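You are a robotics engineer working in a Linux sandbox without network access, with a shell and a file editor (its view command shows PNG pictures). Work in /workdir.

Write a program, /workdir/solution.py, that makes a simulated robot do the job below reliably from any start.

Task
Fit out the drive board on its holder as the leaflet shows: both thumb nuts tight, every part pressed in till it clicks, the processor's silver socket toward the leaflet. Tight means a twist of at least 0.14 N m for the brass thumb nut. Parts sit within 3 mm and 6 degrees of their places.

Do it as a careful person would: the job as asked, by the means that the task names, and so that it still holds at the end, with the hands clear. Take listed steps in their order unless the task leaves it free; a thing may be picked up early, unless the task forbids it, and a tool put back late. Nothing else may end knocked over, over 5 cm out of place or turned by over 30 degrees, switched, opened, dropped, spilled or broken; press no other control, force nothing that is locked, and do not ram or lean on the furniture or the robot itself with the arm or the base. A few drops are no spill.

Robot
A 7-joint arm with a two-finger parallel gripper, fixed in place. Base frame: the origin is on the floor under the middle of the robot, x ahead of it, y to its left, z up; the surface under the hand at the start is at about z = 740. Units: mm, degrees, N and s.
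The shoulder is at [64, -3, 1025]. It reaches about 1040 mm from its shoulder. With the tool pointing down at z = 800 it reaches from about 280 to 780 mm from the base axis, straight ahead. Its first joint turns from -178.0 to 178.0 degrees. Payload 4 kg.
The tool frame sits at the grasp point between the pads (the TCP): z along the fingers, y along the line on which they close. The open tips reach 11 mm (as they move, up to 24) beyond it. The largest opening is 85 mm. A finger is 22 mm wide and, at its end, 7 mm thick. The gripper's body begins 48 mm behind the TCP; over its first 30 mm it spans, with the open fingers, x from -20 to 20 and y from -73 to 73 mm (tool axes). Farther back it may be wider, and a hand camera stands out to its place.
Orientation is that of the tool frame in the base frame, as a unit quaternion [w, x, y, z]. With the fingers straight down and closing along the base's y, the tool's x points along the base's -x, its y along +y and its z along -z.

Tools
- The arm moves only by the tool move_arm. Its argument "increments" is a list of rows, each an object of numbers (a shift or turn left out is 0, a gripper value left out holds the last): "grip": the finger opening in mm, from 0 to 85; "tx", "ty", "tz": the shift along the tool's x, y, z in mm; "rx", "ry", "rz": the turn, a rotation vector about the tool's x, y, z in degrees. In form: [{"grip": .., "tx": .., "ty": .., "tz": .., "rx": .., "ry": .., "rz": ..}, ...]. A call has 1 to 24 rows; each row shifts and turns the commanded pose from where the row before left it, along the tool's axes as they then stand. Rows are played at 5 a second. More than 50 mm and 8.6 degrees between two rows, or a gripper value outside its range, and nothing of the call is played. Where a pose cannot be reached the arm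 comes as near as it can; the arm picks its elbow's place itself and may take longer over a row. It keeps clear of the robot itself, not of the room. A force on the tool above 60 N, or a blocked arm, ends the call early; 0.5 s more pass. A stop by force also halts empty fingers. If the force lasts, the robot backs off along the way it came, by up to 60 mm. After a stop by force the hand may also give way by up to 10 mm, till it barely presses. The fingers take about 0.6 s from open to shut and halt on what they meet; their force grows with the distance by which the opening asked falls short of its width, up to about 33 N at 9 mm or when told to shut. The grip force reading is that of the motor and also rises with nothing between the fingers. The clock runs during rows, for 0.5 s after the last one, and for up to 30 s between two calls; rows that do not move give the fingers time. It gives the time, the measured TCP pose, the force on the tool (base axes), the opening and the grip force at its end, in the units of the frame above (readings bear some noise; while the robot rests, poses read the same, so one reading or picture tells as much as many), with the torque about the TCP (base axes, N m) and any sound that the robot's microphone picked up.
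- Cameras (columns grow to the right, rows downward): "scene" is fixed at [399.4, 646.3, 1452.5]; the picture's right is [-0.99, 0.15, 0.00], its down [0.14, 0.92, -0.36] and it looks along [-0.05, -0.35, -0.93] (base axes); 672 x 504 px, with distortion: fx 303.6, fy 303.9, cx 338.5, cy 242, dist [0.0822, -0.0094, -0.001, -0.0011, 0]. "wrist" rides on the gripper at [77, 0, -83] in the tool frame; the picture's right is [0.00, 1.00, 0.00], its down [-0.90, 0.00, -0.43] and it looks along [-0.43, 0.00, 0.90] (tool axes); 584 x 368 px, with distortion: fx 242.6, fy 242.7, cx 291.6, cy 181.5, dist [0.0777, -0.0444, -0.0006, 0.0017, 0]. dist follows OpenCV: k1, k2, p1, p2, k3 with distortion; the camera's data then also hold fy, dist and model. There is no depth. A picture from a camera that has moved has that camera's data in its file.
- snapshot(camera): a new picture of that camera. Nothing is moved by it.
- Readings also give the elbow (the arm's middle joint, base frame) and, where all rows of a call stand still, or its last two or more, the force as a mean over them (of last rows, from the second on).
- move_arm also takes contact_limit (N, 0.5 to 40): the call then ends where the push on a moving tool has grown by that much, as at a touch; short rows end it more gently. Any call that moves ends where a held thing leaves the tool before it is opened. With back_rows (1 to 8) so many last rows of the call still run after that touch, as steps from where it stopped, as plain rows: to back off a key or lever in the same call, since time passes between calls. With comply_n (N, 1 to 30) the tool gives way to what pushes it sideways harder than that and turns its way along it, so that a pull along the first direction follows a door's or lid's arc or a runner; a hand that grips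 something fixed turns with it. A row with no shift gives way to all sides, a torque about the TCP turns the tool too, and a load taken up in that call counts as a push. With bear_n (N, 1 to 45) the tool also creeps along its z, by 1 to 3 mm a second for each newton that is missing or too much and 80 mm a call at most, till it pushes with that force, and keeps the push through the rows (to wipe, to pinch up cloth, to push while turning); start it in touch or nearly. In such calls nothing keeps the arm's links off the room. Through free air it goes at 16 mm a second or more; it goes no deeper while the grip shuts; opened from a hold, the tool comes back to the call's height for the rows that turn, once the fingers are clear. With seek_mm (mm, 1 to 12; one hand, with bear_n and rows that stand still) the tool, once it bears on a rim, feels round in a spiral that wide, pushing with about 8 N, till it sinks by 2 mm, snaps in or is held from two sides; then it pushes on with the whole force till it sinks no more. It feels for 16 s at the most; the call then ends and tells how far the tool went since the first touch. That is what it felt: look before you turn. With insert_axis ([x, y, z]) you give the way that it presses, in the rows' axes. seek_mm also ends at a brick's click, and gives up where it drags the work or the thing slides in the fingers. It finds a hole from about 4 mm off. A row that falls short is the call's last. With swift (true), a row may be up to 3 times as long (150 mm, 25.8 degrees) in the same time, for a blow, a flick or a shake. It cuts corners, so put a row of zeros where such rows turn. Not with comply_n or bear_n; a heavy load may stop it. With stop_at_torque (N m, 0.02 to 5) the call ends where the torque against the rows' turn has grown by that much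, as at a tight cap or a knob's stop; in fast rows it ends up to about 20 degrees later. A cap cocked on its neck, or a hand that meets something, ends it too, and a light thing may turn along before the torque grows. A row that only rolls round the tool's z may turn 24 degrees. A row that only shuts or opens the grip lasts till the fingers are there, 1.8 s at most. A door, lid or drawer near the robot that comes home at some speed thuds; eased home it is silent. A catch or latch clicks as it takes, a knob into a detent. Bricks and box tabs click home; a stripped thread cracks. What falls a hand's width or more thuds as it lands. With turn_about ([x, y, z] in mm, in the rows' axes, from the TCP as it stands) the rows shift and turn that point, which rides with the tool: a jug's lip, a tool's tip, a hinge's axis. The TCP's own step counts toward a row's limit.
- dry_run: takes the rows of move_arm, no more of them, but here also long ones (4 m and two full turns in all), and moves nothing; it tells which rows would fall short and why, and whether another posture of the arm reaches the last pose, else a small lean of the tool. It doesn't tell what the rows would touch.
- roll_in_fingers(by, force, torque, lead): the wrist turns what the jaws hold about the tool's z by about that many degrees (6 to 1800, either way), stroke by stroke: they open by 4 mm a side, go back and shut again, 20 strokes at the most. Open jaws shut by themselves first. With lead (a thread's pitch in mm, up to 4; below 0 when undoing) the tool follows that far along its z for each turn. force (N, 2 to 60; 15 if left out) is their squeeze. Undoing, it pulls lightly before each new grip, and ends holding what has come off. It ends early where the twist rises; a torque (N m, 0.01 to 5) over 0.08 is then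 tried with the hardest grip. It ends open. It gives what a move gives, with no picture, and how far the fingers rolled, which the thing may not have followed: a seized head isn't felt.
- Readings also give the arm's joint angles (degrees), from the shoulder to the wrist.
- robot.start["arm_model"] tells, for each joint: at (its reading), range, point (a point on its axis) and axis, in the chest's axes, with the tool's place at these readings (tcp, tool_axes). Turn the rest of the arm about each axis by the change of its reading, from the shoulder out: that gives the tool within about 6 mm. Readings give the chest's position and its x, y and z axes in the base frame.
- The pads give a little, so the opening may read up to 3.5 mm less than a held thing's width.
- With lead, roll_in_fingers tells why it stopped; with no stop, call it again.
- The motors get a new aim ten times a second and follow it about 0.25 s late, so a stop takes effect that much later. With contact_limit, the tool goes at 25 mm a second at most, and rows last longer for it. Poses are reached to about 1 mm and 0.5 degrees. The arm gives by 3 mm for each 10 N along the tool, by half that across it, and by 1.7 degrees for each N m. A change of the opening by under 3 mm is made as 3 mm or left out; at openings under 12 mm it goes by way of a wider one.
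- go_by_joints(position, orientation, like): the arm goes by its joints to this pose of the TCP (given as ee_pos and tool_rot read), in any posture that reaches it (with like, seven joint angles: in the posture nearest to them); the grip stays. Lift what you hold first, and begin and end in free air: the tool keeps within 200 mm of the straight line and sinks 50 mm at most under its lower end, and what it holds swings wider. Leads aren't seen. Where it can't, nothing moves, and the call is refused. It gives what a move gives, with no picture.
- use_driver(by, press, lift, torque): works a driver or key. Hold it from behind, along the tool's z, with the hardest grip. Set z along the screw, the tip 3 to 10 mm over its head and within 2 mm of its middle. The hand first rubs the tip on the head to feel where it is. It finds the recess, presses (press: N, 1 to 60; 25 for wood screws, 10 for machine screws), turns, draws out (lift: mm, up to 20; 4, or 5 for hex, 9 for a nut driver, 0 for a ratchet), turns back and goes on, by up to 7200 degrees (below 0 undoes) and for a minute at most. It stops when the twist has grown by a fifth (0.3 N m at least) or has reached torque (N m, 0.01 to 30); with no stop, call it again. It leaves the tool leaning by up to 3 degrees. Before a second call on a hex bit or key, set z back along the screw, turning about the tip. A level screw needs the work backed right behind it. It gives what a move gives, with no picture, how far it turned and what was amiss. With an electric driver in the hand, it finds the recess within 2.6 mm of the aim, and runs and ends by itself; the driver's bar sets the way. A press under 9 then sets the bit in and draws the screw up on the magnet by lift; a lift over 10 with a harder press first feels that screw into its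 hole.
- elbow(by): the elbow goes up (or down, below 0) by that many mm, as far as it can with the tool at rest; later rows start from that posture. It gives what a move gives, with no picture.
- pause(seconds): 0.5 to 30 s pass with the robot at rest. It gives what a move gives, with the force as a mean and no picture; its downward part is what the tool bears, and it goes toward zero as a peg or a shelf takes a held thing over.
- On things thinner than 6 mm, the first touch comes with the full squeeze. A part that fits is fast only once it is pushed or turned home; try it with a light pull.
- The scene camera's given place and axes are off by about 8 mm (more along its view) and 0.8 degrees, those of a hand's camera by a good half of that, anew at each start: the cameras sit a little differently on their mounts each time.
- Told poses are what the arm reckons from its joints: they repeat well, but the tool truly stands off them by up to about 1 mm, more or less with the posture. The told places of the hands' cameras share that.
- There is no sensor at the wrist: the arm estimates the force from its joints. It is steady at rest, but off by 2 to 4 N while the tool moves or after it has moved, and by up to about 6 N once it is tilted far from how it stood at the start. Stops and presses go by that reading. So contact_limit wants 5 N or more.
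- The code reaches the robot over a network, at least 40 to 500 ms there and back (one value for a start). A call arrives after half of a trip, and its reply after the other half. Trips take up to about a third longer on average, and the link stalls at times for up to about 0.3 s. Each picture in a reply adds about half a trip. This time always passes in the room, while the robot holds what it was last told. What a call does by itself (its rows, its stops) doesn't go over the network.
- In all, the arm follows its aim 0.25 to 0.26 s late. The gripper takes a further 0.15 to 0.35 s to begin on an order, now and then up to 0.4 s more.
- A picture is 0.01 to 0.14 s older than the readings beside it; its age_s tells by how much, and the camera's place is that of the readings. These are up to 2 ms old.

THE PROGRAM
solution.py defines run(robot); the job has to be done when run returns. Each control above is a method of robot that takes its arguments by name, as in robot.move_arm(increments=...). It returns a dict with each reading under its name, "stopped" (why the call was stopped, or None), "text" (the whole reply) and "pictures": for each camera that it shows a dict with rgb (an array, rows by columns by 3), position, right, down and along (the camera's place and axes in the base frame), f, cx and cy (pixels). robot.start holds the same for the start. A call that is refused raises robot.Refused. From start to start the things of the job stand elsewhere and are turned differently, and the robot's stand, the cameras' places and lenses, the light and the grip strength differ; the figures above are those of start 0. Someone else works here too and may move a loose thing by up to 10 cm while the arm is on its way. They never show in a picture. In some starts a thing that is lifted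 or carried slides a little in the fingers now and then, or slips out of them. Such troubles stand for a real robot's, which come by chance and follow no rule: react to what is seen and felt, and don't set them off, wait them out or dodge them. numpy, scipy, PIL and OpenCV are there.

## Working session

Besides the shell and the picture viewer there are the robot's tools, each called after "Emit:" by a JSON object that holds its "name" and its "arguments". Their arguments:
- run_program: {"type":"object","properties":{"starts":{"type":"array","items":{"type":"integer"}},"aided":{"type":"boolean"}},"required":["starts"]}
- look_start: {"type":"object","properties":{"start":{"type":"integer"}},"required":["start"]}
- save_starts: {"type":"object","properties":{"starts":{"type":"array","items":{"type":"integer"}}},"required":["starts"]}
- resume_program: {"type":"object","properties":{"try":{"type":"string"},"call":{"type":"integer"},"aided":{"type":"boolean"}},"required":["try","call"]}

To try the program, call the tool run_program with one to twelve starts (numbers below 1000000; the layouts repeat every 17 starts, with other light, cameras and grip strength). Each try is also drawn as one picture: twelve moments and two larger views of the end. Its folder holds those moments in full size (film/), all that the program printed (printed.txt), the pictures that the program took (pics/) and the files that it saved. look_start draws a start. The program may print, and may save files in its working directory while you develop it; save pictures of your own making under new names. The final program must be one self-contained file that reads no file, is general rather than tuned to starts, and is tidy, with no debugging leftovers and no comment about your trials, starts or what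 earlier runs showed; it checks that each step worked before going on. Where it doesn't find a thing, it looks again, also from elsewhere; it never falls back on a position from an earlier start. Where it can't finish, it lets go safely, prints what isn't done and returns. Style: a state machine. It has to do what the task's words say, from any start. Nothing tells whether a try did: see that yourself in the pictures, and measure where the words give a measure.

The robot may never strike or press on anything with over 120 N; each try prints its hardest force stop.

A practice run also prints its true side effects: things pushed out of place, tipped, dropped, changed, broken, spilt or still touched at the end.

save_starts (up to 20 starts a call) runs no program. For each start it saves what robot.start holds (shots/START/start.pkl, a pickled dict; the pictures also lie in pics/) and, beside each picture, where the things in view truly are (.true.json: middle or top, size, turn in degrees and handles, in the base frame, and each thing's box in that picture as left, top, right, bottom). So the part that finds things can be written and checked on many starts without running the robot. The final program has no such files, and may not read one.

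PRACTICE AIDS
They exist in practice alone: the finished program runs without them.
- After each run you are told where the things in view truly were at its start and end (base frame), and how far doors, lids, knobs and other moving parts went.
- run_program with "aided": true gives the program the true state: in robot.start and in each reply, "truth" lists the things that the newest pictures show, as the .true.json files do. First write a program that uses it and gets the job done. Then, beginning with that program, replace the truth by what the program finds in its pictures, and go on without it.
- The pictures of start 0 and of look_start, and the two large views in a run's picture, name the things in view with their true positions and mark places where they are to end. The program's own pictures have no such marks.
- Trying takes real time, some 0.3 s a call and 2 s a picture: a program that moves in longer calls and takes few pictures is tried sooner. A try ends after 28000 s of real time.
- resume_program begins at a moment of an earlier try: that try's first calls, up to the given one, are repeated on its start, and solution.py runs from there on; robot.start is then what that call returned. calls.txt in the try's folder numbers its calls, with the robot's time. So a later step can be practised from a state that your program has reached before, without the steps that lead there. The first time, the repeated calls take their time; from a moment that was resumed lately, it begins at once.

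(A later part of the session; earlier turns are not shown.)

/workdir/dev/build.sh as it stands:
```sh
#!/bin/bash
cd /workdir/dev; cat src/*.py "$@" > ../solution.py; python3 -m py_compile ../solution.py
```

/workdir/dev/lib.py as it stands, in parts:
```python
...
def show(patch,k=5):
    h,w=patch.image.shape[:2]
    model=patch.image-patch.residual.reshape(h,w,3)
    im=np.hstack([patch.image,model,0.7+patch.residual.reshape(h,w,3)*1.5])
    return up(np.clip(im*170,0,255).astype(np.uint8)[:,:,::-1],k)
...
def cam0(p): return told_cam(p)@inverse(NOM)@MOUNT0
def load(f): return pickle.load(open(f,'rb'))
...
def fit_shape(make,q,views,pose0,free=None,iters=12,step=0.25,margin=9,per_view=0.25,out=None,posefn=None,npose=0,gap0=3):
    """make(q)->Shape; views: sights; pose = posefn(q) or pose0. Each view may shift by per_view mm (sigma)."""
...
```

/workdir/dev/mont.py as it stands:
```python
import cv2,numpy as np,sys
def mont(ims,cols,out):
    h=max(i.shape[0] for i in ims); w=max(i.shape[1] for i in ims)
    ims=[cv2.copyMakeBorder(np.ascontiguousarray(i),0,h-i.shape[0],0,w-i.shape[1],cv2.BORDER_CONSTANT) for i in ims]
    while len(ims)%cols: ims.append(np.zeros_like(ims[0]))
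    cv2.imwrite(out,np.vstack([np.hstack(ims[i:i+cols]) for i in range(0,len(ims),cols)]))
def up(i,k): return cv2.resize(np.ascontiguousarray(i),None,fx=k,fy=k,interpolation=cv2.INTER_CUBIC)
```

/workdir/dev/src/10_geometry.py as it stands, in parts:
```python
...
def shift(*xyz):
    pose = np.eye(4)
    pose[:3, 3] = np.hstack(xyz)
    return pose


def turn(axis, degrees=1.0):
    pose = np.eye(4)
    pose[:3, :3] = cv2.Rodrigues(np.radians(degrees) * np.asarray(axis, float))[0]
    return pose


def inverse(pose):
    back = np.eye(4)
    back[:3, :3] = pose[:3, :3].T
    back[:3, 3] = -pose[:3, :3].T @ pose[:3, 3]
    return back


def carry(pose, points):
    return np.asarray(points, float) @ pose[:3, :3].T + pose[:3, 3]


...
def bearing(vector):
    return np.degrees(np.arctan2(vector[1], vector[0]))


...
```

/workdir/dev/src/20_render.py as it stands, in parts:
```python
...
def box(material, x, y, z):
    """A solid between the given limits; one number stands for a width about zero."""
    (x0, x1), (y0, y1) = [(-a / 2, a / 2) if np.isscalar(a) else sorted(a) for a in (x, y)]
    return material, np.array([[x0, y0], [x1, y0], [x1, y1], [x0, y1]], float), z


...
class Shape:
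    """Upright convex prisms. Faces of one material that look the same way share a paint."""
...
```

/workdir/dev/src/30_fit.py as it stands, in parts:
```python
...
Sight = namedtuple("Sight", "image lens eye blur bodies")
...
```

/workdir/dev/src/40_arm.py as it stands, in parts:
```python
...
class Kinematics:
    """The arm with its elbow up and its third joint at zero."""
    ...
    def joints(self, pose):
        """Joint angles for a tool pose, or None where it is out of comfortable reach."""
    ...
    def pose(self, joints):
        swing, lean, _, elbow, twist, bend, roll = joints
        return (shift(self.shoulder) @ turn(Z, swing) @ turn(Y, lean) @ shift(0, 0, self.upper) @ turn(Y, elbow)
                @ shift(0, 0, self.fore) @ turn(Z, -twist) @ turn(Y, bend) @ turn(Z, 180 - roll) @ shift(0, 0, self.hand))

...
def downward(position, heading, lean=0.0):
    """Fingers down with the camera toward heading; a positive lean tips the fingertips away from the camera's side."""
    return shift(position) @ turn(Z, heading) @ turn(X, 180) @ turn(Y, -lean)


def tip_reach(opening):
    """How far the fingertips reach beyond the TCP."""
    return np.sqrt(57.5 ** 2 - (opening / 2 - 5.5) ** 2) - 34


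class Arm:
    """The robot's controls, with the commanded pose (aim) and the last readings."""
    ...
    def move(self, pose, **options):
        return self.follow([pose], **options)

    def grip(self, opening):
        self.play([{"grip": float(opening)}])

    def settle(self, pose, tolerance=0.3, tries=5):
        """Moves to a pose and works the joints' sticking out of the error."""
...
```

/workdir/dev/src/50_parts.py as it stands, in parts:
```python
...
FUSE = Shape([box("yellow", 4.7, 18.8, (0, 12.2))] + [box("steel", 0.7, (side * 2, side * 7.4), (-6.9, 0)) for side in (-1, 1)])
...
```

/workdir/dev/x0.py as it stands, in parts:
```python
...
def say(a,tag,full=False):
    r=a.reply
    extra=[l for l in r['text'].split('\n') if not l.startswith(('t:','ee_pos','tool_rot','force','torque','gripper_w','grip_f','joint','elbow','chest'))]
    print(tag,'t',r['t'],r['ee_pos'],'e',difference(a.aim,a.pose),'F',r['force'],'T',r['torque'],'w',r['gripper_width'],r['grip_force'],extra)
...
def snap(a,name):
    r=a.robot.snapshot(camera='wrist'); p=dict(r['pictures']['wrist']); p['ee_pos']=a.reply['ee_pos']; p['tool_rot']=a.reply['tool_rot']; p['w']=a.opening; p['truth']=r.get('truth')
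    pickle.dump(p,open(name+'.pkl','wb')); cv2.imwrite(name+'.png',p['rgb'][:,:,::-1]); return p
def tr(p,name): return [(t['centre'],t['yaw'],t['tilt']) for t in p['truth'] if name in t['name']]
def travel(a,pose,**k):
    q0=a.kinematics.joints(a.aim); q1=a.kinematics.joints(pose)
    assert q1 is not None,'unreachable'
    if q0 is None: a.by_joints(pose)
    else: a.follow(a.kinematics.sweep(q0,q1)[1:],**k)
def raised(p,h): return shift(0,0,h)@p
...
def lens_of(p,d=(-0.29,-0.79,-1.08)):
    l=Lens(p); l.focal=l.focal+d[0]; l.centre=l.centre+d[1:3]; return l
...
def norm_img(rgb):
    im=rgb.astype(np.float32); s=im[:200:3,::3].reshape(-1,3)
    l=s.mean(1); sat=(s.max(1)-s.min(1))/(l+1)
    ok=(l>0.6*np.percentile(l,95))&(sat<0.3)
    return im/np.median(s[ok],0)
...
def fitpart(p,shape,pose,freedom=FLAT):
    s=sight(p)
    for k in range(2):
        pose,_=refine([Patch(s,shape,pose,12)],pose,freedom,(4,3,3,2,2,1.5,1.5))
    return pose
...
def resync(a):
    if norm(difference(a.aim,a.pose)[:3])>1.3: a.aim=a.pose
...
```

Emit:
{"name": "resume_program", "arguments": {"try": "018_start0", "call": 199, "aided": true}}

```text
start 0: the program ran to its end; ended at 573 s after 44 calls; force stops 3, the hardest at 90 N; side effects: none; picture: runs/019_start0/film.png
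truly, at the start (base frame, mm): green drive board middle [566.0, 505.0, 754.0], turned -119.0 degrees; brass thumb nut middle [700.0, 376.0, 747.0], turned 135.0 degrees; brass thumb nut middle [422.0, 102.0, 747.0], turned -146.0 degrees; blue processor module middle [446.0, 322.0, 747.0], turned -7.0 degrees; red motor driver middle [600.0, -82.0, 747.0], turned 89.0 degrees; purple motor driver middle [343.0, 4.0, 747.0], turned 10.0 degrees; white motor driver middle [767.0, -50.0, 747.0], turned 148.0 degrees; orange relay middle [435.0, 178.0, 748.0], turned 92.0 degrees; round buzzer middle [645.0, 256.0, 749.0], turned 141.0 degrees; yellow fuse middle [604.0, 44.0, 742.0], turned 67.0 degrees; green terminal block middle [579.0, 333.0, 746.0], turned -114.0 degrees; green terminal block middle [521.0, 21.0, 746.0], turned 51.0 degrees; grey speed knob middle [639.0, -82.0, 748.0], turned 28.0 degrees
truly, at the end (base frame, mm): green drive board middle [571.0, 195.0, 772.0], turned -90.0 degrees; brass thumb nut middle [700.0, 376.0, 747.0], turned 135.0 degrees; brass thumb nut middle [519.0, 271.0, 767.0], turned -178.0 degrees; blue processor module middle [574.0, 261.0, 769.0], turned -89.0 degrees; red motor driver middle [600.0, -82.0, 747.0], turned 89.0 degrees; purple motor driver middle [343.0, 4.0, 747.0], turned 10.0 degrees; white motor driver middle [767.0, -50.0, 747.0], turned 148.0 degrees; orange relay middle [340.0, 245.0, 748.0], turned 113.0 degrees; round buzzer middle [645.0, 256.0, 749.0], turned 141.0 degrees; yellow fuse middle [595.0, 66.0, 742.0], turned -154.0 degrees; green terminal block middle [579.0, 333.0, 746.0], turned -114.0 degrees; green terminal block middle [521.0, 21.0, 746.0], turned 51.0 degrees; grey speed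 knob middle [639.0, -82.0, 748.0], turned 28.0 degrees; grey fuse stand middle [690.0, 120.0, 744.0], turned -90.0 degrees; small gripper middle [515.0, -155.0, 801.0], turned -90.0 degrees; wooden gripper stand middle [515.0, -155.0, 786.0], turned -90.0 degrees
06] F [0.9, -0.5, 0.1] T [0.0, 0.19, -0.13] w 19.5 32.9 ['stops so far: 3, the hardest at 90 N']
[  48.    66.9   25.4   59.1   19.8   87.5 -127.4]
[([568.0, 126.0, 783.0], 99.0, 10), ([690.0, 120.0, 744.0], -90.0, 0)]
touch t 548.1 [568.1, 147.4, 789.4] e [-0.12  0.38 -0.15 -0.04  0.34  0.09] F [1.9, -0.6, 1.6] T [0.18, 0.21, -0.24] w 19.5 32.6 ['stops so far: 3, the hardest at 90 N', "stopped in row 1: the force on the tool changed by as much as was asked; the commanded pose now lies on the row's line, as far along as the tool got"]
3.222775299714158
[([595.0, 66.0, 742.0], -154.0, 90), ([690.0, 120.0, 744.0], -90.0, 0)]
down t 560.8 [568.5, 123.6, 815.4] e [ 0.21  0.01  0.   -0.34  0.23  0.11] F [2.2, -0.1, -1.8] T [-0.02, 0.23, -0.05] w 0.0 25.1 ['stops so far: 3, the hardest at 90 N', "stopped in row 1: the force on the tool changed by as much as was asked; the commanded pose now lies on the row's line, as far along as the tool got"]
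push t 561.9 [568.7, 123.8, 813.2] e [ 0.41 -0.19 -0.3  -0.34  0.23  0.11] F [1.8, -0.3, -0.4] T [0.03, 0.2, 0.01] w 0.0 26.0 ['stops so far: 3, the hardest at 90 N']
push t 562.8 [568.7, 123.9, 810.5] e [ 0.41 -0.29 -0.1  -0.34  0.23  0.11] F [4.8, 1.7, -0.3] T [-0.22, 0.6, 0.0] w 0.0 25.0 ['stops so far: 3, the hardest at 90 N']
push t 563.9 [568.7, 123.8, 808.1] e [ 0.41 -0.19 -0.2  -0.34  0.23  0.11] F [2.7, 1.4, 0.3] T [-0.18, 0.24, -0.05] w 0.0 25.2 ['stops so far: 3, the hardest at 90 N']
push t 565.0 [568.6, 123.9, 805.0] e [ 0.31 -0.29  0.4  -0.34  0.23  0.11] F [0.9, -0.9, -1.4] T [0.16, -0.01, -0.01] w 0.0 25.6 ['stops so far: 3, the hardest at 90 N']
push t 566.0 [568.7, 123.7, 803.1] e [ 0.41 -0.09 -0.2  -0.34  0.23  0.11] F [2.4, 0.5, -1.6] T [-0.03, 0.15, 0.0] w 0.0 25.6 ['stops so far: 3, the hardest at 90 N']
push t 567.0 [568.6, 123.6, 801.0] e [ 0.31  0.01 -0.6  -0.34  0.23  0.11] F [2.7, 0.9, -0.5] T [-0.09, 0.2, -0.01] w 0.0 25.4 ['stops so far: 3, the hardest at 90 N']
push t 568.0 [568.9, 123.9, 797.7] e [ 0.61 -0.29  0.2  -0.34  0.23  0.11] F [3.0, -1.7, -1.1] T [0.3, 0.32, -0.06] w 0.0 25.5 ['stops so far: 3, the hardest at 90 N']
push t 569.0 [568.4, 122.9, 795.1] e [ 0.11  0.71  0.3  -0.23 -0.23  0.11] F [3.0, 0.1, -0.1] T [0.05, 0.36, -0.07] w 0.0 25.1 ['stops so far: 3, the hardest at 90 N']
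push t 570.0 [568.2, 123.4, 792.8] e [-0.09  0.21  0.1  -0.23 -0.23  0.11] F [3.1, 1.4, 0.7] T [-0.17, 0.41, -0.04] w 0.0 25.1 ['stops so far: 3, the hardest at 90 N']
[([595.0, 66.0, 742.0], -154.0, 90)]
```

```bash
cd /workdir; cat runs/019*/printed.txt | cut -c1-170; cd dev;  python3 -c "
from mont import *
import glob
ims=[cv2.imread(glob.glob(f'../runs/01[89]*/{i}.png')[0])[130:280,220:360] for i in ('relay1','relay2','terminal1','red1','red2','fuse1','fuse2','c8')]
mont([up(i,2.2) for i in ims],4,'m0.png')"
```

```text
place [-28.62  58.45   0.    79.54 -68.85  81.11 129.54] 45
over t 508.8 [652.2, 1.6, 952.0] e [-0.06 -0.07 -0.03 -0.01  0.03 -0.03] F [2.0, 1.0, -1.3] T [0.05, 0.14, 0.12] w 0.0 24.8 ['stops so far: 3, the hardest at 90 N']
[-56.7  70.9 -62.6  77.9 -14.9  55.4  93.2]
[([600.0, -82.0, 747.0], 89.0, 103)]
touch t 512.5 [651.6, 1.3, 899.0] e [-0.1  -0.88  0.25 -0.12 -0.22  0.01] F [4.0, -0.8, 1.2] T [-0.13, 0.39, 0.5] w 0.0 24.0 ['stops so far: 3, the hardest at 90 N']
-3.032828017602469
[([600.0, -82.0, 747.0], 89.0, 103)]
fuse [604.18  47.27 742.3 ] -112.93142091850375
at t 535.5 [598.7, 33.1, 765.9] e [ 0.23  0.04  0.05  0.11  0.22 -0.11] F [4.0, -0.7, -1.2] T [0.14, 0.5, 0.33] w 30.7 0.1 ['stops so far: 3, the hardest at 90 N']
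grip t 538.6 [598.5, 33.2, 765.9] e [ 0.22  0.27  0.06 -0.04  0.25 -0.06] F [3.8, -0.9, -1.5] T [0.18, 0.44, 0.32] w 18.9 33.0 ['mean force: [3.84, -0.94, -1.43]', 'stops
place [  37.49   69.95    0.     57.93   38.48   90.39 -141.1 ] 0
over t 545.1 [568.5, 146.8, 835.6] e [-0.21 -0.03  0.67  0.07  0.6   0.06] F [0.9, -0.5, 0.1] T [0.0, 0.19, -0.13] w 19.5 32.9 ['stops so far: 3, the hardest at 90 N']
[  48.    66.9   25.4   59.1   19.8   87.5 -127.4]
[([568.0, 126.0, 783.0], 99.0, 10), ([690.0, 120.0, 744.0], -90.0, 0)]
touch t 548.1 [568.1, 147.4, 789.4] e [-0.12  0.38 -0.15 -0.04  0.34  0.09] F [1.9, -0.6, 1.6] T [0.18, 0.21, -0.24] w 19.5 32.6 ['stops so far: 3, the hardest at 90 N', 
3.222775299714158
[([595.0, 66.0, 742.0], -154.0, 90), ([690.0, 120.0, 744.0], -90.0, 0)]
down t 560.8 [568.5, 123.6, 815.4] e [ 0.21  0.01  0.   -0.34  0.23  0.11] F [2.2, -0.1, -1.8] T [-0.02, 0.23, -0.05] w 0.0 25.1 ['stops so far: 3, the hardest at 90 N', 
push t 561.9 [568.7, 123.8, 813.2] e [ 0.41 -0.19 -0.3  -0.34  0.23  0.11] F [1.8, -0.3, -0.4] T [0.03, 0.2, 0.01] w 0.0 26.0 ['stops so far: 3, the hardest at 90 N']
push t 562.8 [568.7, 123.9, 810.5] e [ 0.41 -0.29 -0.1  -0.34  0.23  0.11] F [4.8, 1.7, -0.3] T [-0.22, 0.6, 0.0] w 0.0 25.0 ['stops so far: 3, the hardest at 90 N']
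push t 563.9 [568.7, 123.8, 808.1] e [ 0.41 -0.19 -0.2  -0.34  0.23  0.11] F [2.7, 1.4, 0.3] T [-0.18, 0.24, -0.05] w 0.0 25.2 ['stops so far: 3, the hardest at 90 N']
push t 565.0 [568.6, 123.9, 805.0] e [ 0.31 -0.29  0.4  -0.34  0.23  0.11] F [0.9, -0.9, -1.4] T [0.16, -0.01, -0.01] w 0.0 25.6 ['stops so far: 3, the hardest at 90 N']
push t 566.0 [568.7, 123.7, 803.1] e [ 0.41 -0.09 -0.2  -0.34  0.23  0.11] F [2.4, 0.5, -1.6] T [-0.03, 0.15, 0.0] w 0.0 25.6 ['stops so far: 3, the hardest at 90 N']
push t 567.0 [568.6, 123.6, 801.0] e [ 0.31  0.01 -0.6  -0.34  0.23  0.11] F [2.7, 0.9, -0.5] T [-0.09, 0.2, -0.01] w 0.0 25.4 ['stops so far: 3, the hardest at 90 N']
push t 568.0 [568.9, 123.9, 797.7] e [ 0.61 -0.29  0.2  -0.34  0.23  0.11] F [3.0, -1.7, -1.1] T [0.3, 0.32, -0.06] w 0.0 25.5 ['stops so far: 3, the hardest at 90 N']
push t 569.0 [568.4, 122.9, 795.1] e [ 0.11  0.71  0.3  -0.23 -0.23  0.11] F [3.0, 0.1, -0.1] T [0.05, 0.36, -0.07] w 0.0 25.1 ['stops so far: 3, the hardest at 90 N']
push t 570.0 [568.2, 123.4, 792.8] e [-0.09  0.21  0.1  -0.23 -0.23  0.11] F [3.1, 1.4, 0.7] T [-0.17, 0.41, -0.04] w 0.0 25.1 ['stops so far: 3, the hardest at 90 N']
[([595.0, 66.0, 742.0], -154.0, 90)]
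```

View /workdir/dev/m0.png

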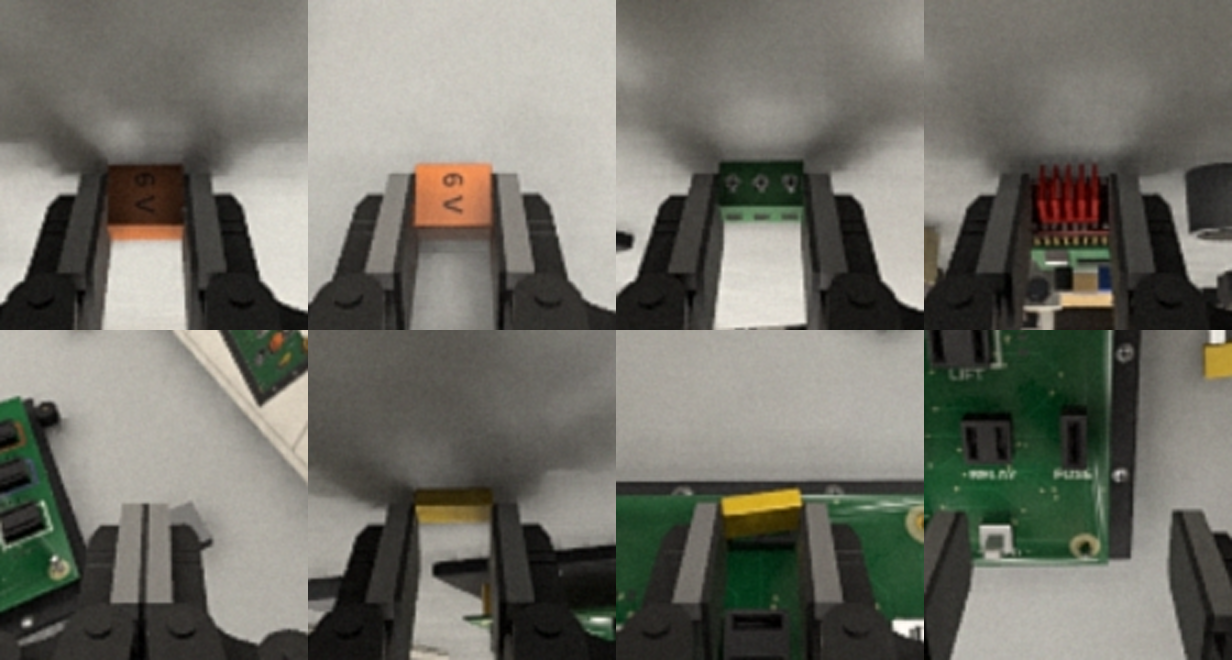

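```bash
cd /workdir/dev; cat > q9.py <<'EOF'
from lib import *
V=[Sight(norm_img(p['rgb']),lens_of(p),inverse(cam0(p)),0.65,()) for p in map(load,sorted(glob.glob('../runs/015*/s?.pkl')))]
def st(q):
    x,y,w,l,h,a,b=q
    return Shape([box('grey',(x-w/2,x+w/2),(y-l/2,y+l/2),(0,h)),box('rubber',(x-a/2,x+a/2),(y-b/2,y+b/2),(h,h+.02))])
q,pts=fit_shape(st,[690,120.6,35,35,8,17,3],V,shift(0,0,740),per_view=0.5,iters=20)
mont([show(p,3) for p in pts],1,'m0.png')
EOF
python3 q9.py
cat > x2.py <<'EOF'
def leaned(tip,heading,lean,w):
    G=downward(tip,heading,lean); return G@shift(0,0,-tip_reach(w))
def run(robot):
    a=Arm(robot); K=a.kinematics
    P=shift(604.2,47.3,742.35)@turn(Z,247)@turn(Y,90); n=0; w=18.8
    for lean,apex,squeeze in ((38,10,0),(24,10.5,0),(38,8,16),(24,9.5,16),(45,7,0),(30,9,0)):
        s,c=np.sin(np.radians(lean)),np.cos(np.radians(lean))
        def G(P): return leaned(carry(P,[2.35-0.3-11*s,0,apex-11*c]),bearing(P[:2,2]),lean,w)
        V=downward(P[:3,3]+[0,0,60],bearing(P[:2,2]))@shift(-40,0,0)
        travel(a,V,opening=w+10); resync(a); p=snap(a,'v')
        P=fitpart(p,FUSE,P); print(lean,apex,squeeze,P[:3,3],bearing(P[:2,2]),tr(p,'yellow'))
        a.move(raised(G(P),10)); a.settle(raised(G(P),3),tries=2); a.move(raised(a.aim,-5),step=2); z=a.pose[2,3]; a.move(raised(a.aim,z-a.aim[2,3]+0.5)); print(' table at',z-G(P)[2,3],'now',a.pose[2,3]-z)
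        a.grip(w-4 if not squeeze else squeeze)
        if not squeeze: a.grip(0)
        say(a,'grip'); snap(a,'f%d_0'%n); G0=a.aim
        a.move(raised(a.aim,50),step=25); print(' lifted',a.opening); 
        R=raised(leaned(P[:3,3]+[0,0,3],bearing(P[:2,2])+90,lean-90,w),50)
        travel(a,R); p=snap(a,'f%d_1'%n); print(' turned',a.opening,tr(p,'yellow'))
        travel(a,raised(G0,50)); a.move(raised(G0,1),step=20); print(' back',a.opening); a.grip(w+10); a.move(raised(a.aim,50)); n+=1
EOF
./build.sh x0.py x2.py
```

```text
cost 1768 q [689.22 120.62  35.16  29.62   8.52  16.39   3.11] off 0.53
```

View /workdir/dev/m0.png

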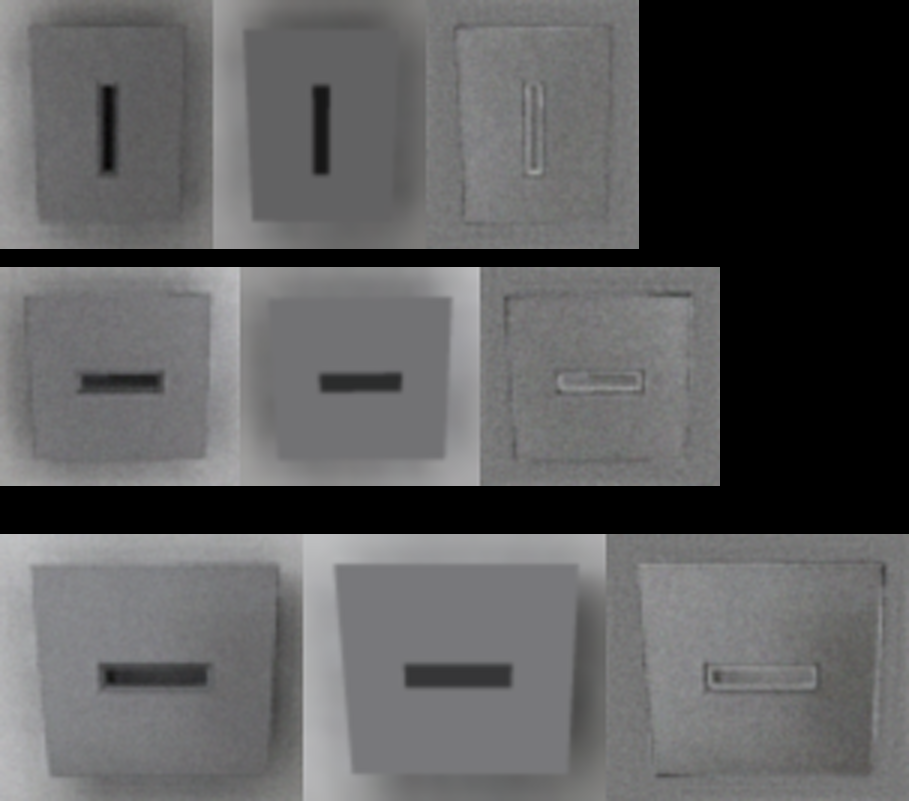

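Emit:
{"name": "run_program", "arguments": {"starts": [0], "aided": true}}

```text
start 0: the program crashed; ended at 23 s after 12 calls; force stops 0; side effects: db fuse is still touched; picture: runs/020_start0/film.png
truly, at the start (base frame, mm): green drive board middle [566.0, 505.0, 754.0], turned -119.0 degrees; brass thumb nut middle [700.0, 376.0, 747.0], turned 135.0 degrees; brass thumb nut middle [422.0, 102.0, 747.0], turned -146.0 degrees; blue processor module middle [446.0, 322.0, 747.0], turned -7.0 degrees; red motor driver middle [600.0, -82.0, 747.0], turned 89.0 degrees; purple motor driver middle [343.0, 4.0, 747.0], turned 10.0 degrees; white motor driver middle [767.0, -50.0, 747.0], turned 148.0 degrees; orange relay middle [435.0, 178.0, 748.0], turned 92.0 degrees; round buzzer middle [645.0, 256.0, 749.0], turned 141.0 degrees; yellow fuse middle [604.0, 44.0, 742.0], turned 67.0 degrees; green terminal block middle [579.0, 333.0, 746.0], turned -114.0 degrees; green terminal block middle [521.0, 21.0, 746.0], turned 51.0 degrees; grey speed knob middle [639.0, -82.0, 748.0], turned 28.0 degrees
truly, at the end (base frame, mm): green drive board middle [566.0, 505.0, 754.0], turned -119.0 degrees; brass thumb nut middle [700.0, 376.0, 747.0], turned 135.0 degrees; brass thumb nut middle [422.0, 102.0, 747.0], turned -146.0 degrees; blue processor module middle [446.0, 322.0, 747.0], turned -7.0 degrees; red motor driver middle [600.0, -82.0, 747.0], turned 89.0 degrees; purple motor driver middle [343.0, 4.0, 747.0], turned 10.0 degrees; white motor driver middle [767.0, -50.0, 747.0], turned 148.0 degrees; orange relay middle [435.0, 178.0, 748.0], turned 92.0 degrees; round buzzer middle [645.0, 256.0, 749.0], turned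 141.0 degrees; yellow fuse middle [604.0, 44.0, 793.0], turned 73.0 degrees; green terminal block middle [579.0, 333.0, 746.0], turned -114.0 degrees; green terminal block middle [521.0, 21.0, 746.0], turned 51.0 degrees; grey speed knob middle [639.0, -82.0, 748.0], turned 28.0 degrees; grey fuse stand middle [690.0, 120.0, 744.0], turned -90.0 degrees; small gripper middle [515.0, -155.0, 801.0], turned -90.0 degrees; wooden gripper stand middle [515.0, -155.0, 786.0], turned -90.0 degrees
38 10 0 [604.5   47.06 742.35] -112.9289786488315 [([604.0, 44.0, 742.0], 67.0, 90)]
 table at -1.0861858080444335 now 0.5
grip t 20.9 [598.7, 32.3, 765.1] e [-0.02 -0.41 -0.24  0.15 -0.09 -0.13] F [1.6, 0.9, -0.2] T [-0.15, 0.22, 0.1] w 18.9 33.1 ['mean force: [1.59, 0.91, -0.3]']
 lifted 18.9
Traceback (most recent call last):
  File "solution.py", line 626, in run
    travel(a,R); p=snap(a,'f%d_1'%n); print(' turned',a.opening,tr(p,'yellow'))
    ~~~~~~^^^^^
  File "solution.py", line 569, in travel
    assert q1 is not None,'unreachable'
           ^^^^^^^^^^^^^^
AssertionError: unreachable
```

```bash
cd /workdir; cat runs/020*/printed.txt | cut -c1-170; cd dev;  python3 -c "
from mont import *
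import glob
ims=[cv2.imread(f)[185:255,245:335] for k in (0,1) for f in sorted(glob.glob(f'../runs/020*/f?_{k}.png'))]
mont([up(i,2.4) for i in ims],6,'m1.png')"
```

```text
38 10 0 [604.5   47.06 742.35] -112.9289786488315 [([604.0, 44.0, 742.0], 67.0, 90)]
 table at -1.0861858080444335 now 0.5
grip t 20.9 [598.7, 32.3, 765.1] e [-0.02 -0.41 -0.24  0.15 -0.09 -0.13] F [1.6, 0.9, -0.2] T [-0.15, 0.22, 0.1] w 18.9 33.1 ['mean force: [1.59, 0.91, -0.3]']
 lifted 18.9
Traceback (most recent call last):
  File "solution.py", line 626, in run
    travel(a,R); p=snap(a,'f%d_1'%n); print(' turned',a.opening,tr(p,'yellow'))
    ~~~~~~^^^^^
  File "solution.py", line 569, in travel
    assert q1 is not None,'unreachable'
           ^^^^^^^^^^^^^^
AssertionError: unreachable
```

View /workdir/dev/m1.png

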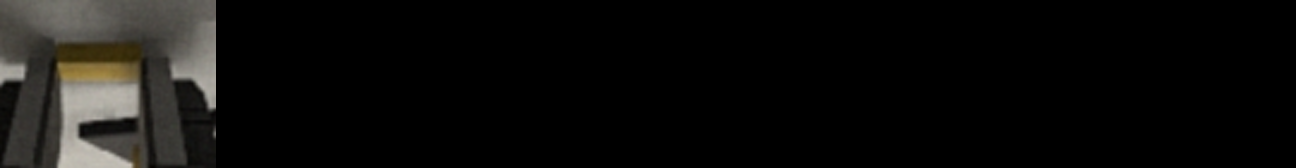

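```bash
cd /workdir/dev; sed -i 's/bearing(P\[:2,2\])+90,lean-90/-10,lean-90/' x2.py; ./build.sh x0.py x2.py
```

```text
(no output)
```

Emit:
{"name": "run_program", "arguments": {"starts": [0], "aided": true}}

```text
start 0: the program crashed; ended at 25 s after 14 calls; force stops 0; side effects: db fuse is still touched; picture: runs/021_start0/film.png
truly, at the start (base frame, mm): green drive board middle [566.0, 505.0, 754.0], turned -119.0 degrees; brass thumb nut middle [700.0, 376.0, 747.0], turned 135.0 degrees; brass thumb nut middle [422.0, 102.0, 747.0], turned -146.0 degrees; blue processor module middle [446.0, 322.0, 747.0], turned -7.0 degrees; red motor driver middle [600.0, -82.0, 747.0], turned 89.0 degrees; purple motor driver middle [343.0, 4.0, 747.0], turned 10.0 degrees; white motor driver middle [767.0, -50.0, 747.0], turned 148.0 degrees; orange relay middle [435.0, 178.0, 748.0], turned 92.0 degrees; round buzzer middle [645.0, 256.0, 749.0], turned 141.0 degrees; yellow fuse middle [604.0, 44.0, 742.0], turned 67.0 degrees; green terminal block middle [579.0, 333.0, 746.0], turned -114.0 degrees; green terminal block middle [521.0, 21.0, 746.0], turned 51.0 degrees; grey speed knob middle [639.0, -82.0, 748.0], turned 28.0 degrees
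truly, at the end (base frame, mm): green drive board middle [566.0, 505.0, 754.0], turned -119.0 degrees; brass thumb nut middle [700.0, 376.0, 747.0], turned 135.0 degrees; brass thumb nut middle [422.0, 102.0, 747.0], turned -146.0 degrees; blue processor module middle [446.0, 322.0, 747.0], turned -7.0 degrees; red motor driver middle [600.0, -82.0, 747.0], turned 89.0 degrees; purple motor driver middle [343.0, 4.0, 747.0], turned 10.0 degrees; white motor driver middle [767.0, -50.0, 747.0], turned 148.0 degrees; orange relay middle [435.0, 178.0, 748.0], turned 92.0 degrees; round buzzer middle [645.0, 256.0, 749.0], turned 141.0 degrees; yellow fuse middle [603.0, 44.0, 792.0], turned -151.0 degrees; green terminal block middle [579.0, 333.0, 746.0], turned -114.0 degrees; green terminal block middle [521.0, 21.0, 746.0], turned 51.0 degrees; grey speed knob middle [639.0, -82.0, 748.0], turned 28.0 degrees; grey fuse stand middle [690.0, 120.0, 744.0], turned -90.0 degrees; small gripper middle [515.0, -155.0, 801.0], turned -90.0 degrees; wooden gripper stand middle [515.0, -155.0, 786.0], turned -90.0 degrees
38 10 0 [604.37  47.29 742.35] -112.80854174060782 [([604.0, 44.0, 742.0], 67.0, 90)]
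 table at -0.9861858080445245 now 0.7999999999999545
grip t 22.9 [598.0, 33.8, 765.2] e [-0.46 -0.1   0.11 -0.05  0.17 -0.22] F [0.7, 0.2, 0.1] T [-0.13, 0.19, 0.02] w 18.9 33.1 ['mean force: [0.83, 0.18, 0.14]']
 lifted 18.9
Traceback (most recent call last):
  File "solution.py", line 626, in run
    travel(a,R); p=snap(a,'f%d_1'%n); print(' turned',a.opening,tr(p,'yellow'))
    ~~~~~~^^^^^
  File "solution.py", line 569, in travel
    assert q1 is not None,'unreachable'
           ^^^^^^^^^^^^^^
AssertionError: unreachable
```

```bash
cd /workdir; cat runs/021*/printed.txt | cut -c1-120; cd dev;  python3 -c "
from mont import *
import glob
ims=[cv2.imread(f)[185:255,245:335] for k in (0,1) for f in sorted(glob.glob(f'../runs/021*/f?_{k}.png'))]
mont([up(i,2.4) for i in ims],6,'m1.png')"
```

```text
38 10 0 [604.37  47.29 742.35] -112.80854174060782 [([604.0, 44.0, 742.0], 67.0, 90)]
 table at -0.9861858080445245 now 0.7999999999999545
grip t 22.9 [598.0, 33.8, 765.2] e [-0.46 -0.1   0.11 -0.05  0.17 -0.22] F [0.7, 0.2, 0.1] T [-0.13, 0.19, 0.02] w 18.9 
 lifted 18.9
Traceback (most recent call last):
  File "solution.py", line 626, in run
    travel(a,R); p=snap(a,'f%d_1'%n); print(' turned',a.opening,tr(p,'yellow'))
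    ~~~~~~^^^^^
  File "solution.py", line 569, in travel
    assert q1 is not None,'unreachable'
           ^^^^^^^^^^^^^^
AssertionError: unreachable
```

View /workdir/dev/m1.png

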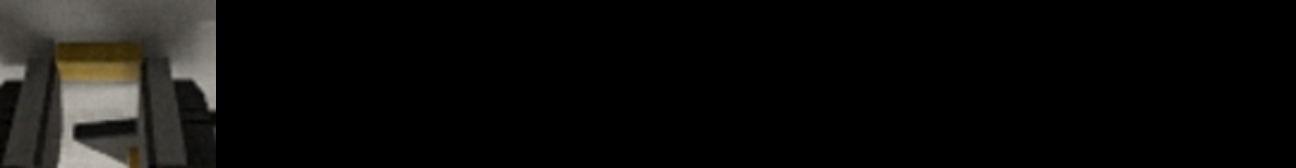

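```bash
cd /workdir/dev; cat > q10.py <<'EOF'
from lib import *
st=load('../shots/0/start.pkl'); K=Kinematics(st); print(st['arm_model']['range'])
def leaned(tip,heading,lean,w=19):
    G=downward(tip,heading,lean); return G@shift(0,0,-tip_reach(w))
for lean in (0,25,40,50,-25,-40,-50,-62):
    print('lean',lean,'   headings 0..180 step 15 (|roll|)')
    for r in range(350,901,50):
        row=[K.joints(leaned([r,0,748],h,lean)) for h in range(0,181,15)]
        if any(q is not None for q in row): print(r,' '.join('  . ' if q is None else '%4d'%abs(q[6]) for q in row))
EOF
python3 q10.py
```

```text
[[-175.0, 175.0], [-126.0, 126.0], [-175.0, 175.0], [2.0, 145.0], [-175.0, 175.0], [-117.0, 117.0], [-175.0, 175.0]]
lean 0    headings 0..180 step 15 (|roll|)
350    0   14   29   44   59   74   89  104  119  134  149   .    . 
400    0   14   29   44   59   74   89  104  119  134  149   .    . 
450    0   14   29   44   59   74   89  104  119  134  149   .    . 
500    0   14   29   44   59   74   89  104  119  134  149   .    . 
550    0   14   29   44   59   74   89  104  119  134  149   .    . 
600    0   14   29   44   59   74   89  104  119  134  149   .    . 
650    0   14   29   44   59   74   89  104  119  134  149   .    . 
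700    0   14   29   44   59   74   89  104  119  134  149   .    . 
750    0   14   29   44   59   74   89  104  119  134  149   .    . 
lean 25    headings 0..180 step 15 (|roll|)
350    0    5   11   15   19   21   20   14   .    .    .    .    . 
400    0    6   13   19   24   28   29   27   18   .    .    .    . 
450    0    7   15   22   28   33   37   38   33   23   .    .    . 
500    0    8   17   25   32   38   44   47   47   41   28   .    . 
550    0    9   19   28   36   43   50   55   58   58   51   .    . 
600    0   10   21   30   39   48   55   62   68   72   74   .    . 
650   .    12   23   34   43   52   60   68   76   84   94   .    . 
700   .    .    .    .    49   57   66   74   83   94  108  131   . 
750   .    .    .    .    .    .    72   80   90  102  118  142   . 
800   .    .    .    .    .    .    .    88   97  109  125  148   . 
850   .    .    .    .    .    .    .    .    .   116  131  153   . 
900   .    .    .    .    .    .    .    .    .    .   138  157   . 
lean 40    headings 0..180 step 15 (|roll|)
350    0    4    8   12   14   14   10    2   .    .    .    .    . 
400    0    5   11   15   18   19   17   11    1   .    .    .    . 
450    0    6   13   18   22   25   24   19    9    5   .    .    . 
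500    0    8   15   22   27   30   31   28   19    6   .    .    . 
550    0   10   18   26   31   35   37   36   29   17    4   .    . 
600   .    .    .    31   37   41   43   43   39   29   15   .    . 
650   .    .    .    .    45   47   50   51   48   41   27   .    . 
700   .    .    .    .    .    57   57   58   58   53   41   .    . 
750   .    .    .    .    .    .    67   67   67   65   57   38   . 
800   .    .    .    .    .    .    .    77   76   77   75   65   . 
850   .    .    .    .    .    .    .    .    87   88   92   98   . 
900   .    .    .    .    .    .    .    .    .   101  107  123   . 
lean 50    headings 0..180 step 15 (|roll|)
350    0    4    8   11   12   11    7    0   16   .    .    .    . 
400    0    5   10   14   16   16   13    6    7   .    .    .    . 
450    0    7   13   18   21   21   19   13    1   15   .    .    . 
500   .     8   16   22   26   27   26   20   10    5   .    .    . 
550   .    .    .    27   31   33   32   28   18    4    7   .    . 
600   .    .    .    .    39   39   39   35   27   14    1   .    . 
650   .    .    .    .    .    48   46   43   36   24    9   .    . 
700   .    .    .    .    .    .    55   51   45   34   19   .    . 
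750   .    .    .    .    .    .    .    60   54   44   29   .    . 
800   .    .    .    .    .    .    .    72   64   56   42   .    . 
850   .    .    .    .    .    .    .    .    76   68   56   34   . 
900   .    .    .    .    .    .    .    .    .    82   74   56   . 
lean -25    headings 0..180 step 15 (|roll|)
350   .    .    .    .    .    .   159  158   .    .    .    .    . 
400   .    .    .    .    .   152  150  151  155   .    .    .    . 
450   .    .    .   156  146  141  142  146  151  157   .    .    . 
500   .    .   151  138  132  132  135  141  147  154   .    .    . 
550   .    .   128  121  121  124  129  136  143  151   .    .    . 
600   .    .   105  107  111  117  124  131  140  149  158   .    . 
650   .    .    85   95  103  111  119  127  136  145  155   .    . 
700   .    48   71   85   96  105  113  122  130   .    .    .    . 
750    0   37   61   77   89   99  107   .    .    .    .    .    . 
800    0   31   54   70   82   91   .    .    .    .    .    .    . 
850    0   26   47   63   .    .    .    .    .    .    .    .    . 
900    0   22   41   .    .    .    .    .    .    .    .    .    . 
lean -40    headings 0..180 step 15 (|roll|)
450   .    .    .    .    .    .   155  154  157   .    .    .    . 
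500   .    .    .    .    .   151  148  149  152  157   .    .    . 
550   .    .    .    .   150  143  142  144  148  153   .    .    . 
600   .    .    .   150  140  136  136  138  142  148   .    .    . 
650   .    .   152  138  131  128  129  132  134   .    .    .    . 
700   .    .   138  126  121  121  122  122   .    .    .    .    . 
750   .   141  122  114  112  112  112   .    .    .    .    .    . 
800   .   114  104  102  103  102   .    .    .    .    .    .    . 
850   .    81   87   91   92   .    .    .    .    .    .    .    . 
900   .    56   72   78   .    .    .    .    .    .    .    .    . 
lean -50    headings 0..180 step 15 (|roll|)
450   .    .    .    .    .    .    .   158  158   .    .    .    . 
500   .    .    .    .    .   159  153  152  153  157   .    .    . 
550   .    .    .    .    .   151  147  146  148  152   .    .    . 
600   .    .    .    .   152  144  140  140  140   .    .    .    . 
650   .    .    .   155  143  136  133  131   .    .    .    .    . 
700   .    .    .   145  134  128  124   .    .    .    .    .    . 
750   .    .   150  135  125  119   .    .    .    .    .    .    . 
800   .    .   137  123  115  107   .    .    .    .    .    .    . 
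850   .   145  123  111  103   .    .    .    .    .    .    .    . 
900   .   123  105   97   .    .    .    .    .    .    .    .    . 
lean -62    headings 0..180 step 15 (|roll|)
450   .    .    .   157   .    .    .    .   159   .    .    .    . 
500   .    .    .    .    .    .   157  154  153   .    .    .    . 
550   .    .    .    .    .   158  151  147  145   .    .    .    . 
600   .    .    .    .    .   150  144  139   .    .    .    .    . 
650   .    .    .    .   153  143  135   .    .    .    .    .    . 
700   .    .    .   159  145  134  124   .    .    .    .    .    . 
750   .    .    .   150  136  124   .    .    .    .    .    .    . 
800   .    .   157  141  126   .    .    .    .    .    .    .    . 
850   .    .   148  130  114   .    .    .    .    .    .    .    . 
900   .    .   136  117   .    .    .    .    .    .    .    .    . 
```

```bash
cd /workdir/dev; sed -i 's/\[0,0,3\],-10,lean-90/[0,0,3],92,lean-90/' x2.py; ./build.sh x0.py x2.py
```

```text
(no output)
```

Emit:
{"name": "run_program", "arguments": {"starts": [0], "aided": true}}

```text
start 0: the program ran to its end; ended at 240 s after 117 calls; force stops 0; side effects: none; picture: runs/022_start0/film.png
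truly, at the start (base frame, mm): green drive board middle [566.0, 505.0, 754.0], turned -119.0 degrees; brass thumb nut middle [700.0, 376.0, 747.0], turned 135.0 degrees; brass thumb nut middle [422.0, 102.0, 747.0], turned -146.0 degrees; blue processor module middle [446.0, 322.0, 747.0], turned -7.0 degrees; red motor driver middle [600.0, -82.0, 747.0], turned 89.0 degrees; purple motor driver middle [343.0, 4.0, 747.0], turned 10.0 degrees; white motor driver middle [767.0, -50.0, 747.0], turned 148.0 degrees; orange relay middle [435.0, 178.0, 748.0], turned 92.0 degrees; round buzzer middle [645.0, 256.0, 749.0], turned 141.0 degrees; yellow fuse middle [604.0, 44.0, 742.0], turned 67.0 degrees; green terminal block middle [579.0, 333.0, 746.0], turned -114.0 degrees; green terminal block middle [521.0, 21.0, 746.0], turned 51.0 degrees; grey speed knob middle [639.0, -82.0, 748.0], turned 28.0 degrees
truly, at the end (base frame, mm): green drive board middle [566.0, 505.0, 754.0], turned -119.0 degrees; brass thumb nut middle [700.0, 376.0, 747.0], turned 135.0 degrees; brass thumb nut middle [422.0, 102.0, 747.0], turned -146.0 degrees; blue processor module middle [446.0, 322.0, 747.0], turned -7.0 degrees; red motor driver middle [600.0, -82.0, 747.0], turned 89.0 degrees; purple motor driver middle [343.0, 4.0, 747.0], turned 10.0 degrees; white motor driver middle [767.0, -50.0, 747.0], turned 148.0 degrees; orange relay middle [435.0, 178.0, 748.0], turned 92.0 degrees; round buzzer middle [645.0, 256.0, 749.0], turned 141.0 degrees; yellow fuse middle [622.0, 60.0, 742.0], turned -157.0 degrees; green terminal block middle [579.0, 333.0, 746.0], turned -114.0 degrees; green terminal block middle [521.0, 21.0, 746.0], turned 51.0 degrees; grey speed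 knob middle [639.0, -82.0, 748.0], turned 28.0 degrees; grey fuse stand middle [690.0, 120.0, 744.0], turned -90.0 degrees; small gripper middle [515.0, -155.0, 801.0], turned -90.0 degrees; wooden gripper stand middle [515.0, -155.0, 786.0], turned -90.0 degrees
38 10 0 [604.41  47.12 742.35] -112.98167623221353 [([604.0, 44.0, 742.0], 67.0, 90)]
 table at -1.0861858080445472 now 0.6000000000000227
grip t 24.3 [597.9, 32.6, 765.4] e [-0.45 -0.39 -0.28  0.24 -0.01 -0.08] F [1.1, 0.0, 0.1] T [0.0, 0.17, 0.05] w 18.9 32.9 ['mean force: [1.15, -0.04, 0.06]']
 lifted 18.9
 turned 18.9 [([606.0, 52.0, 799.0], -88.0, 0)]
 back 18.9
24 10.5 0 [604.51  46.83 742.35] -112.28233365453673 [([604.0, 44.0, 742.0], 67.0, 90)]
 table at -1.021455729575223 now 1.1000000000000227
grip t 63.4 [600.5, 37.4, 765.7] e [ 0.25 -0.95 -0.22  0.1  -0.23 -0.04] F [2.3, 0.7, -2.1] T [-0.07, 0.17, 0.19] w 18.9 33.0 ['mean force: [2.27, 0.67, -2.13]']
 lifted 18.9
 turned 18.9 [([606.0, 49.0, 800.0], -88.0, 1)]
 back 18.9
38 8 16 [604.39  47.52 742.35] -112.28232297962083 [([604.0, 44.0, 742.0], 67.0, 90)]
 table at -1.0861858080445472 now 0.5
grip t 102.2 [598.7, 35.0, 765.3] e [-0.3  -0.73 -0.28 -0.06 -0.1  -0.06] F [0.6, 0.1, -1.3] T [-0.04, 0.07, 0.05] w 18.9 17.9 ['mean force: [0.59, 0.06, -1.29]']
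 lifted 18.9
 turned 18.9 [([606.0, 52.0, 801.0], -88.0, 0)]
 back 18.9
24 9.5 16 [604.34  46.87 742.35] -113.11674811364635 [([604.0, 44.0, 742.0], 67.0, 90)]
 table at -0.9214557295752002 now 0.0
grip t 139.2 [601.0, 38.7, 765.9] e [-0.88 -0.33  0.17 -0.02  0.09  0.17] F [3.5, 0.0, -0.8] T [-0.02, 0.53, 0.26] w 18.9 18.3 ['mean force: [3.53, 0.65, -0.37]']
 lifted 18.9
 turned 18.9 [([606.0, 49.0, 801.0], -88.0, 0)]
 back 18.9
45 7 0 [604.87  45.42 742.35] -112.93514224301718 [([604.0, 43.0, 742.0], 67.0, 90)]
 table at -1.2015535852782477 now 0.0
grip t 181.1 [599.3, 30.5, 763.8] e [ 0.21 -1.55 -0.07 -0.11 -0.15  0.09] F [2.8, 1.3, 0.3] T [-0.18, 0.39, 0.15] w 18.9 32.9 ['mean force: [2.82, 1.3, 0.38]']
 lifted 18.9
 turned 18.9 [([606.0, 51.0, 800.0], -88.0, 0)]
 back 18.9
30 9 0 [605.69  45.95 742.35] -113.56630715229663 [([605.0, 43.0, 742.0], 67.0, 90)]
 table at -1.136923678788662 now 0.0
grip t 217.4 [602.2, 36.1, 765.7] e [-0.79 -0.74  0.11 -0.07  0.05 -0.07] F [1.7, -0.7, 2.1] T [0.0, 0.28, 0.18] w 18.9 32.6 ['mean force: [1.73, -0.59, 2.3]']
 lifted 18.9
 turned 0.0 [([622.0, 60.0, 742.0], -157.0, 90)]
 back 0.0
```

```bash
cd /workdir; cat runs/022*/printed.txt | cut -c1-120; cd dev;  python3 -c "
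from mont import *
import glob
ims=[cv2.imread(f)[185:255,245:335] for k in (0,1) for f in sorted(glob.glob(f'../runs/022*/f?_{k}.png'))]
mont([up(i,2.4) for i in ims],6,'m1.png')"
```

```text
38 10 0 [604.41  47.12 742.35] -112.98167623221353 [([604.0, 44.0, 742.0], 67.0, 90)]
 table at -1.0861858080445472 now 0.6000000000000227
grip t 24.3 [597.9, 32.6, 765.4] e [-0.45 -0.39 -0.28  0.24 -0.01 -0.08] F [1.1, 0.0, 0.1] T [0.0, 0.17, 0.05] w 18.9 32
 lifted 18.9
 turned 18.9 [([606.0, 52.0, 799.0], -88.0, 0)]
 back 18.9
24 10.5 0 [604.51  46.83 742.35] -112.28233365453673 [([604.0, 44.0, 742.0], 67.0, 90)]
 table at -1.021455729575223 now 1.1000000000000227
grip t 63.4 [600.5, 37.4, 765.7] e [ 0.25 -0.95 -0.22  0.1  -0.23 -0.04] F [2.3, 0.7, -2.1] T [-0.07, 0.17, 0.19] w 18.9
 lifted 18.9
 turned 18.9 [([606.0, 49.0, 800.0], -88.0, 1)]
 back 18.9
38 8 16 [604.39  47.52 742.35] -112.28232297962083 [([604.0, 44.0, 742.0], 67.0, 90)]
 table at -1.0861858080445472 now 0.5
grip t 102.2 [598.7, 35.0, 765.3] e [-0.3  -0.73 -0.28 -0.06 -0.1  -0.06] F [0.6, 0.1, -1.3] T [-0.04, 0.07, 0.05] w 18.
 lifted 18.9
 turned 18.9 [([606.0, 52.0, 801.0], -88.0, 0)]
 back 18.9
24 9.5 16 [604.34  46.87 742.35] -113.11674811364635 [([604.0, 44.0, 742.0], 67.0, 90)]
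 table at -0.9214557295752002 now 0.0
grip t 139.2 [601.0, 38.7, 765.9] e [-0.88 -0.33  0.17 -0.02  0.09  0.17] F [3.5, 0.0, -0.8] T [-0.02, 0.53, 0.26] w 18.
 lifted 18.9
 turned 18.9 [([606.0, 49.0, 801.0], -88.0, 0)]
 back 18.9
45 7 0 [604.87  45.42 742.35] -112.93514224301718 [([604.0, 43.0, 742.0], 67.0, 90)]
 table at -1.2015535852782477 now 0.0
grip t 181.1 [599.3, 30.5, 763.8] e [ 0.21 -1.55 -0.07 -0.11 -0.15  0.09] F [2.8, 1.3, 0.3] T [-0.18, 0.39, 0.15] w 18.9
 lifted 18.9
 turned 18.9 [([606.0, 51.0, 800.0], -88.0, 0)]
 back 18.9
30 9 0 [605.69  45.95 742.35] -113.56630715229663 [([605.0, 43.0, 742.0], 67.0, 90)]
 table at -1.136923678788662 now 0.0
grip t 217.4 [602.2, 36.1, 765.7] e [-0.79 -0.74  0.11 -0.07  0.05 -0.07] F [1.7, -0.7, 2.1] T [0.0, 0.28, 0.18] w 18.9 
 lifted 18.9
 turned 0.0 [([622.0, 60.0, 742.0], -157.0, 90)]
 back 0.0
```

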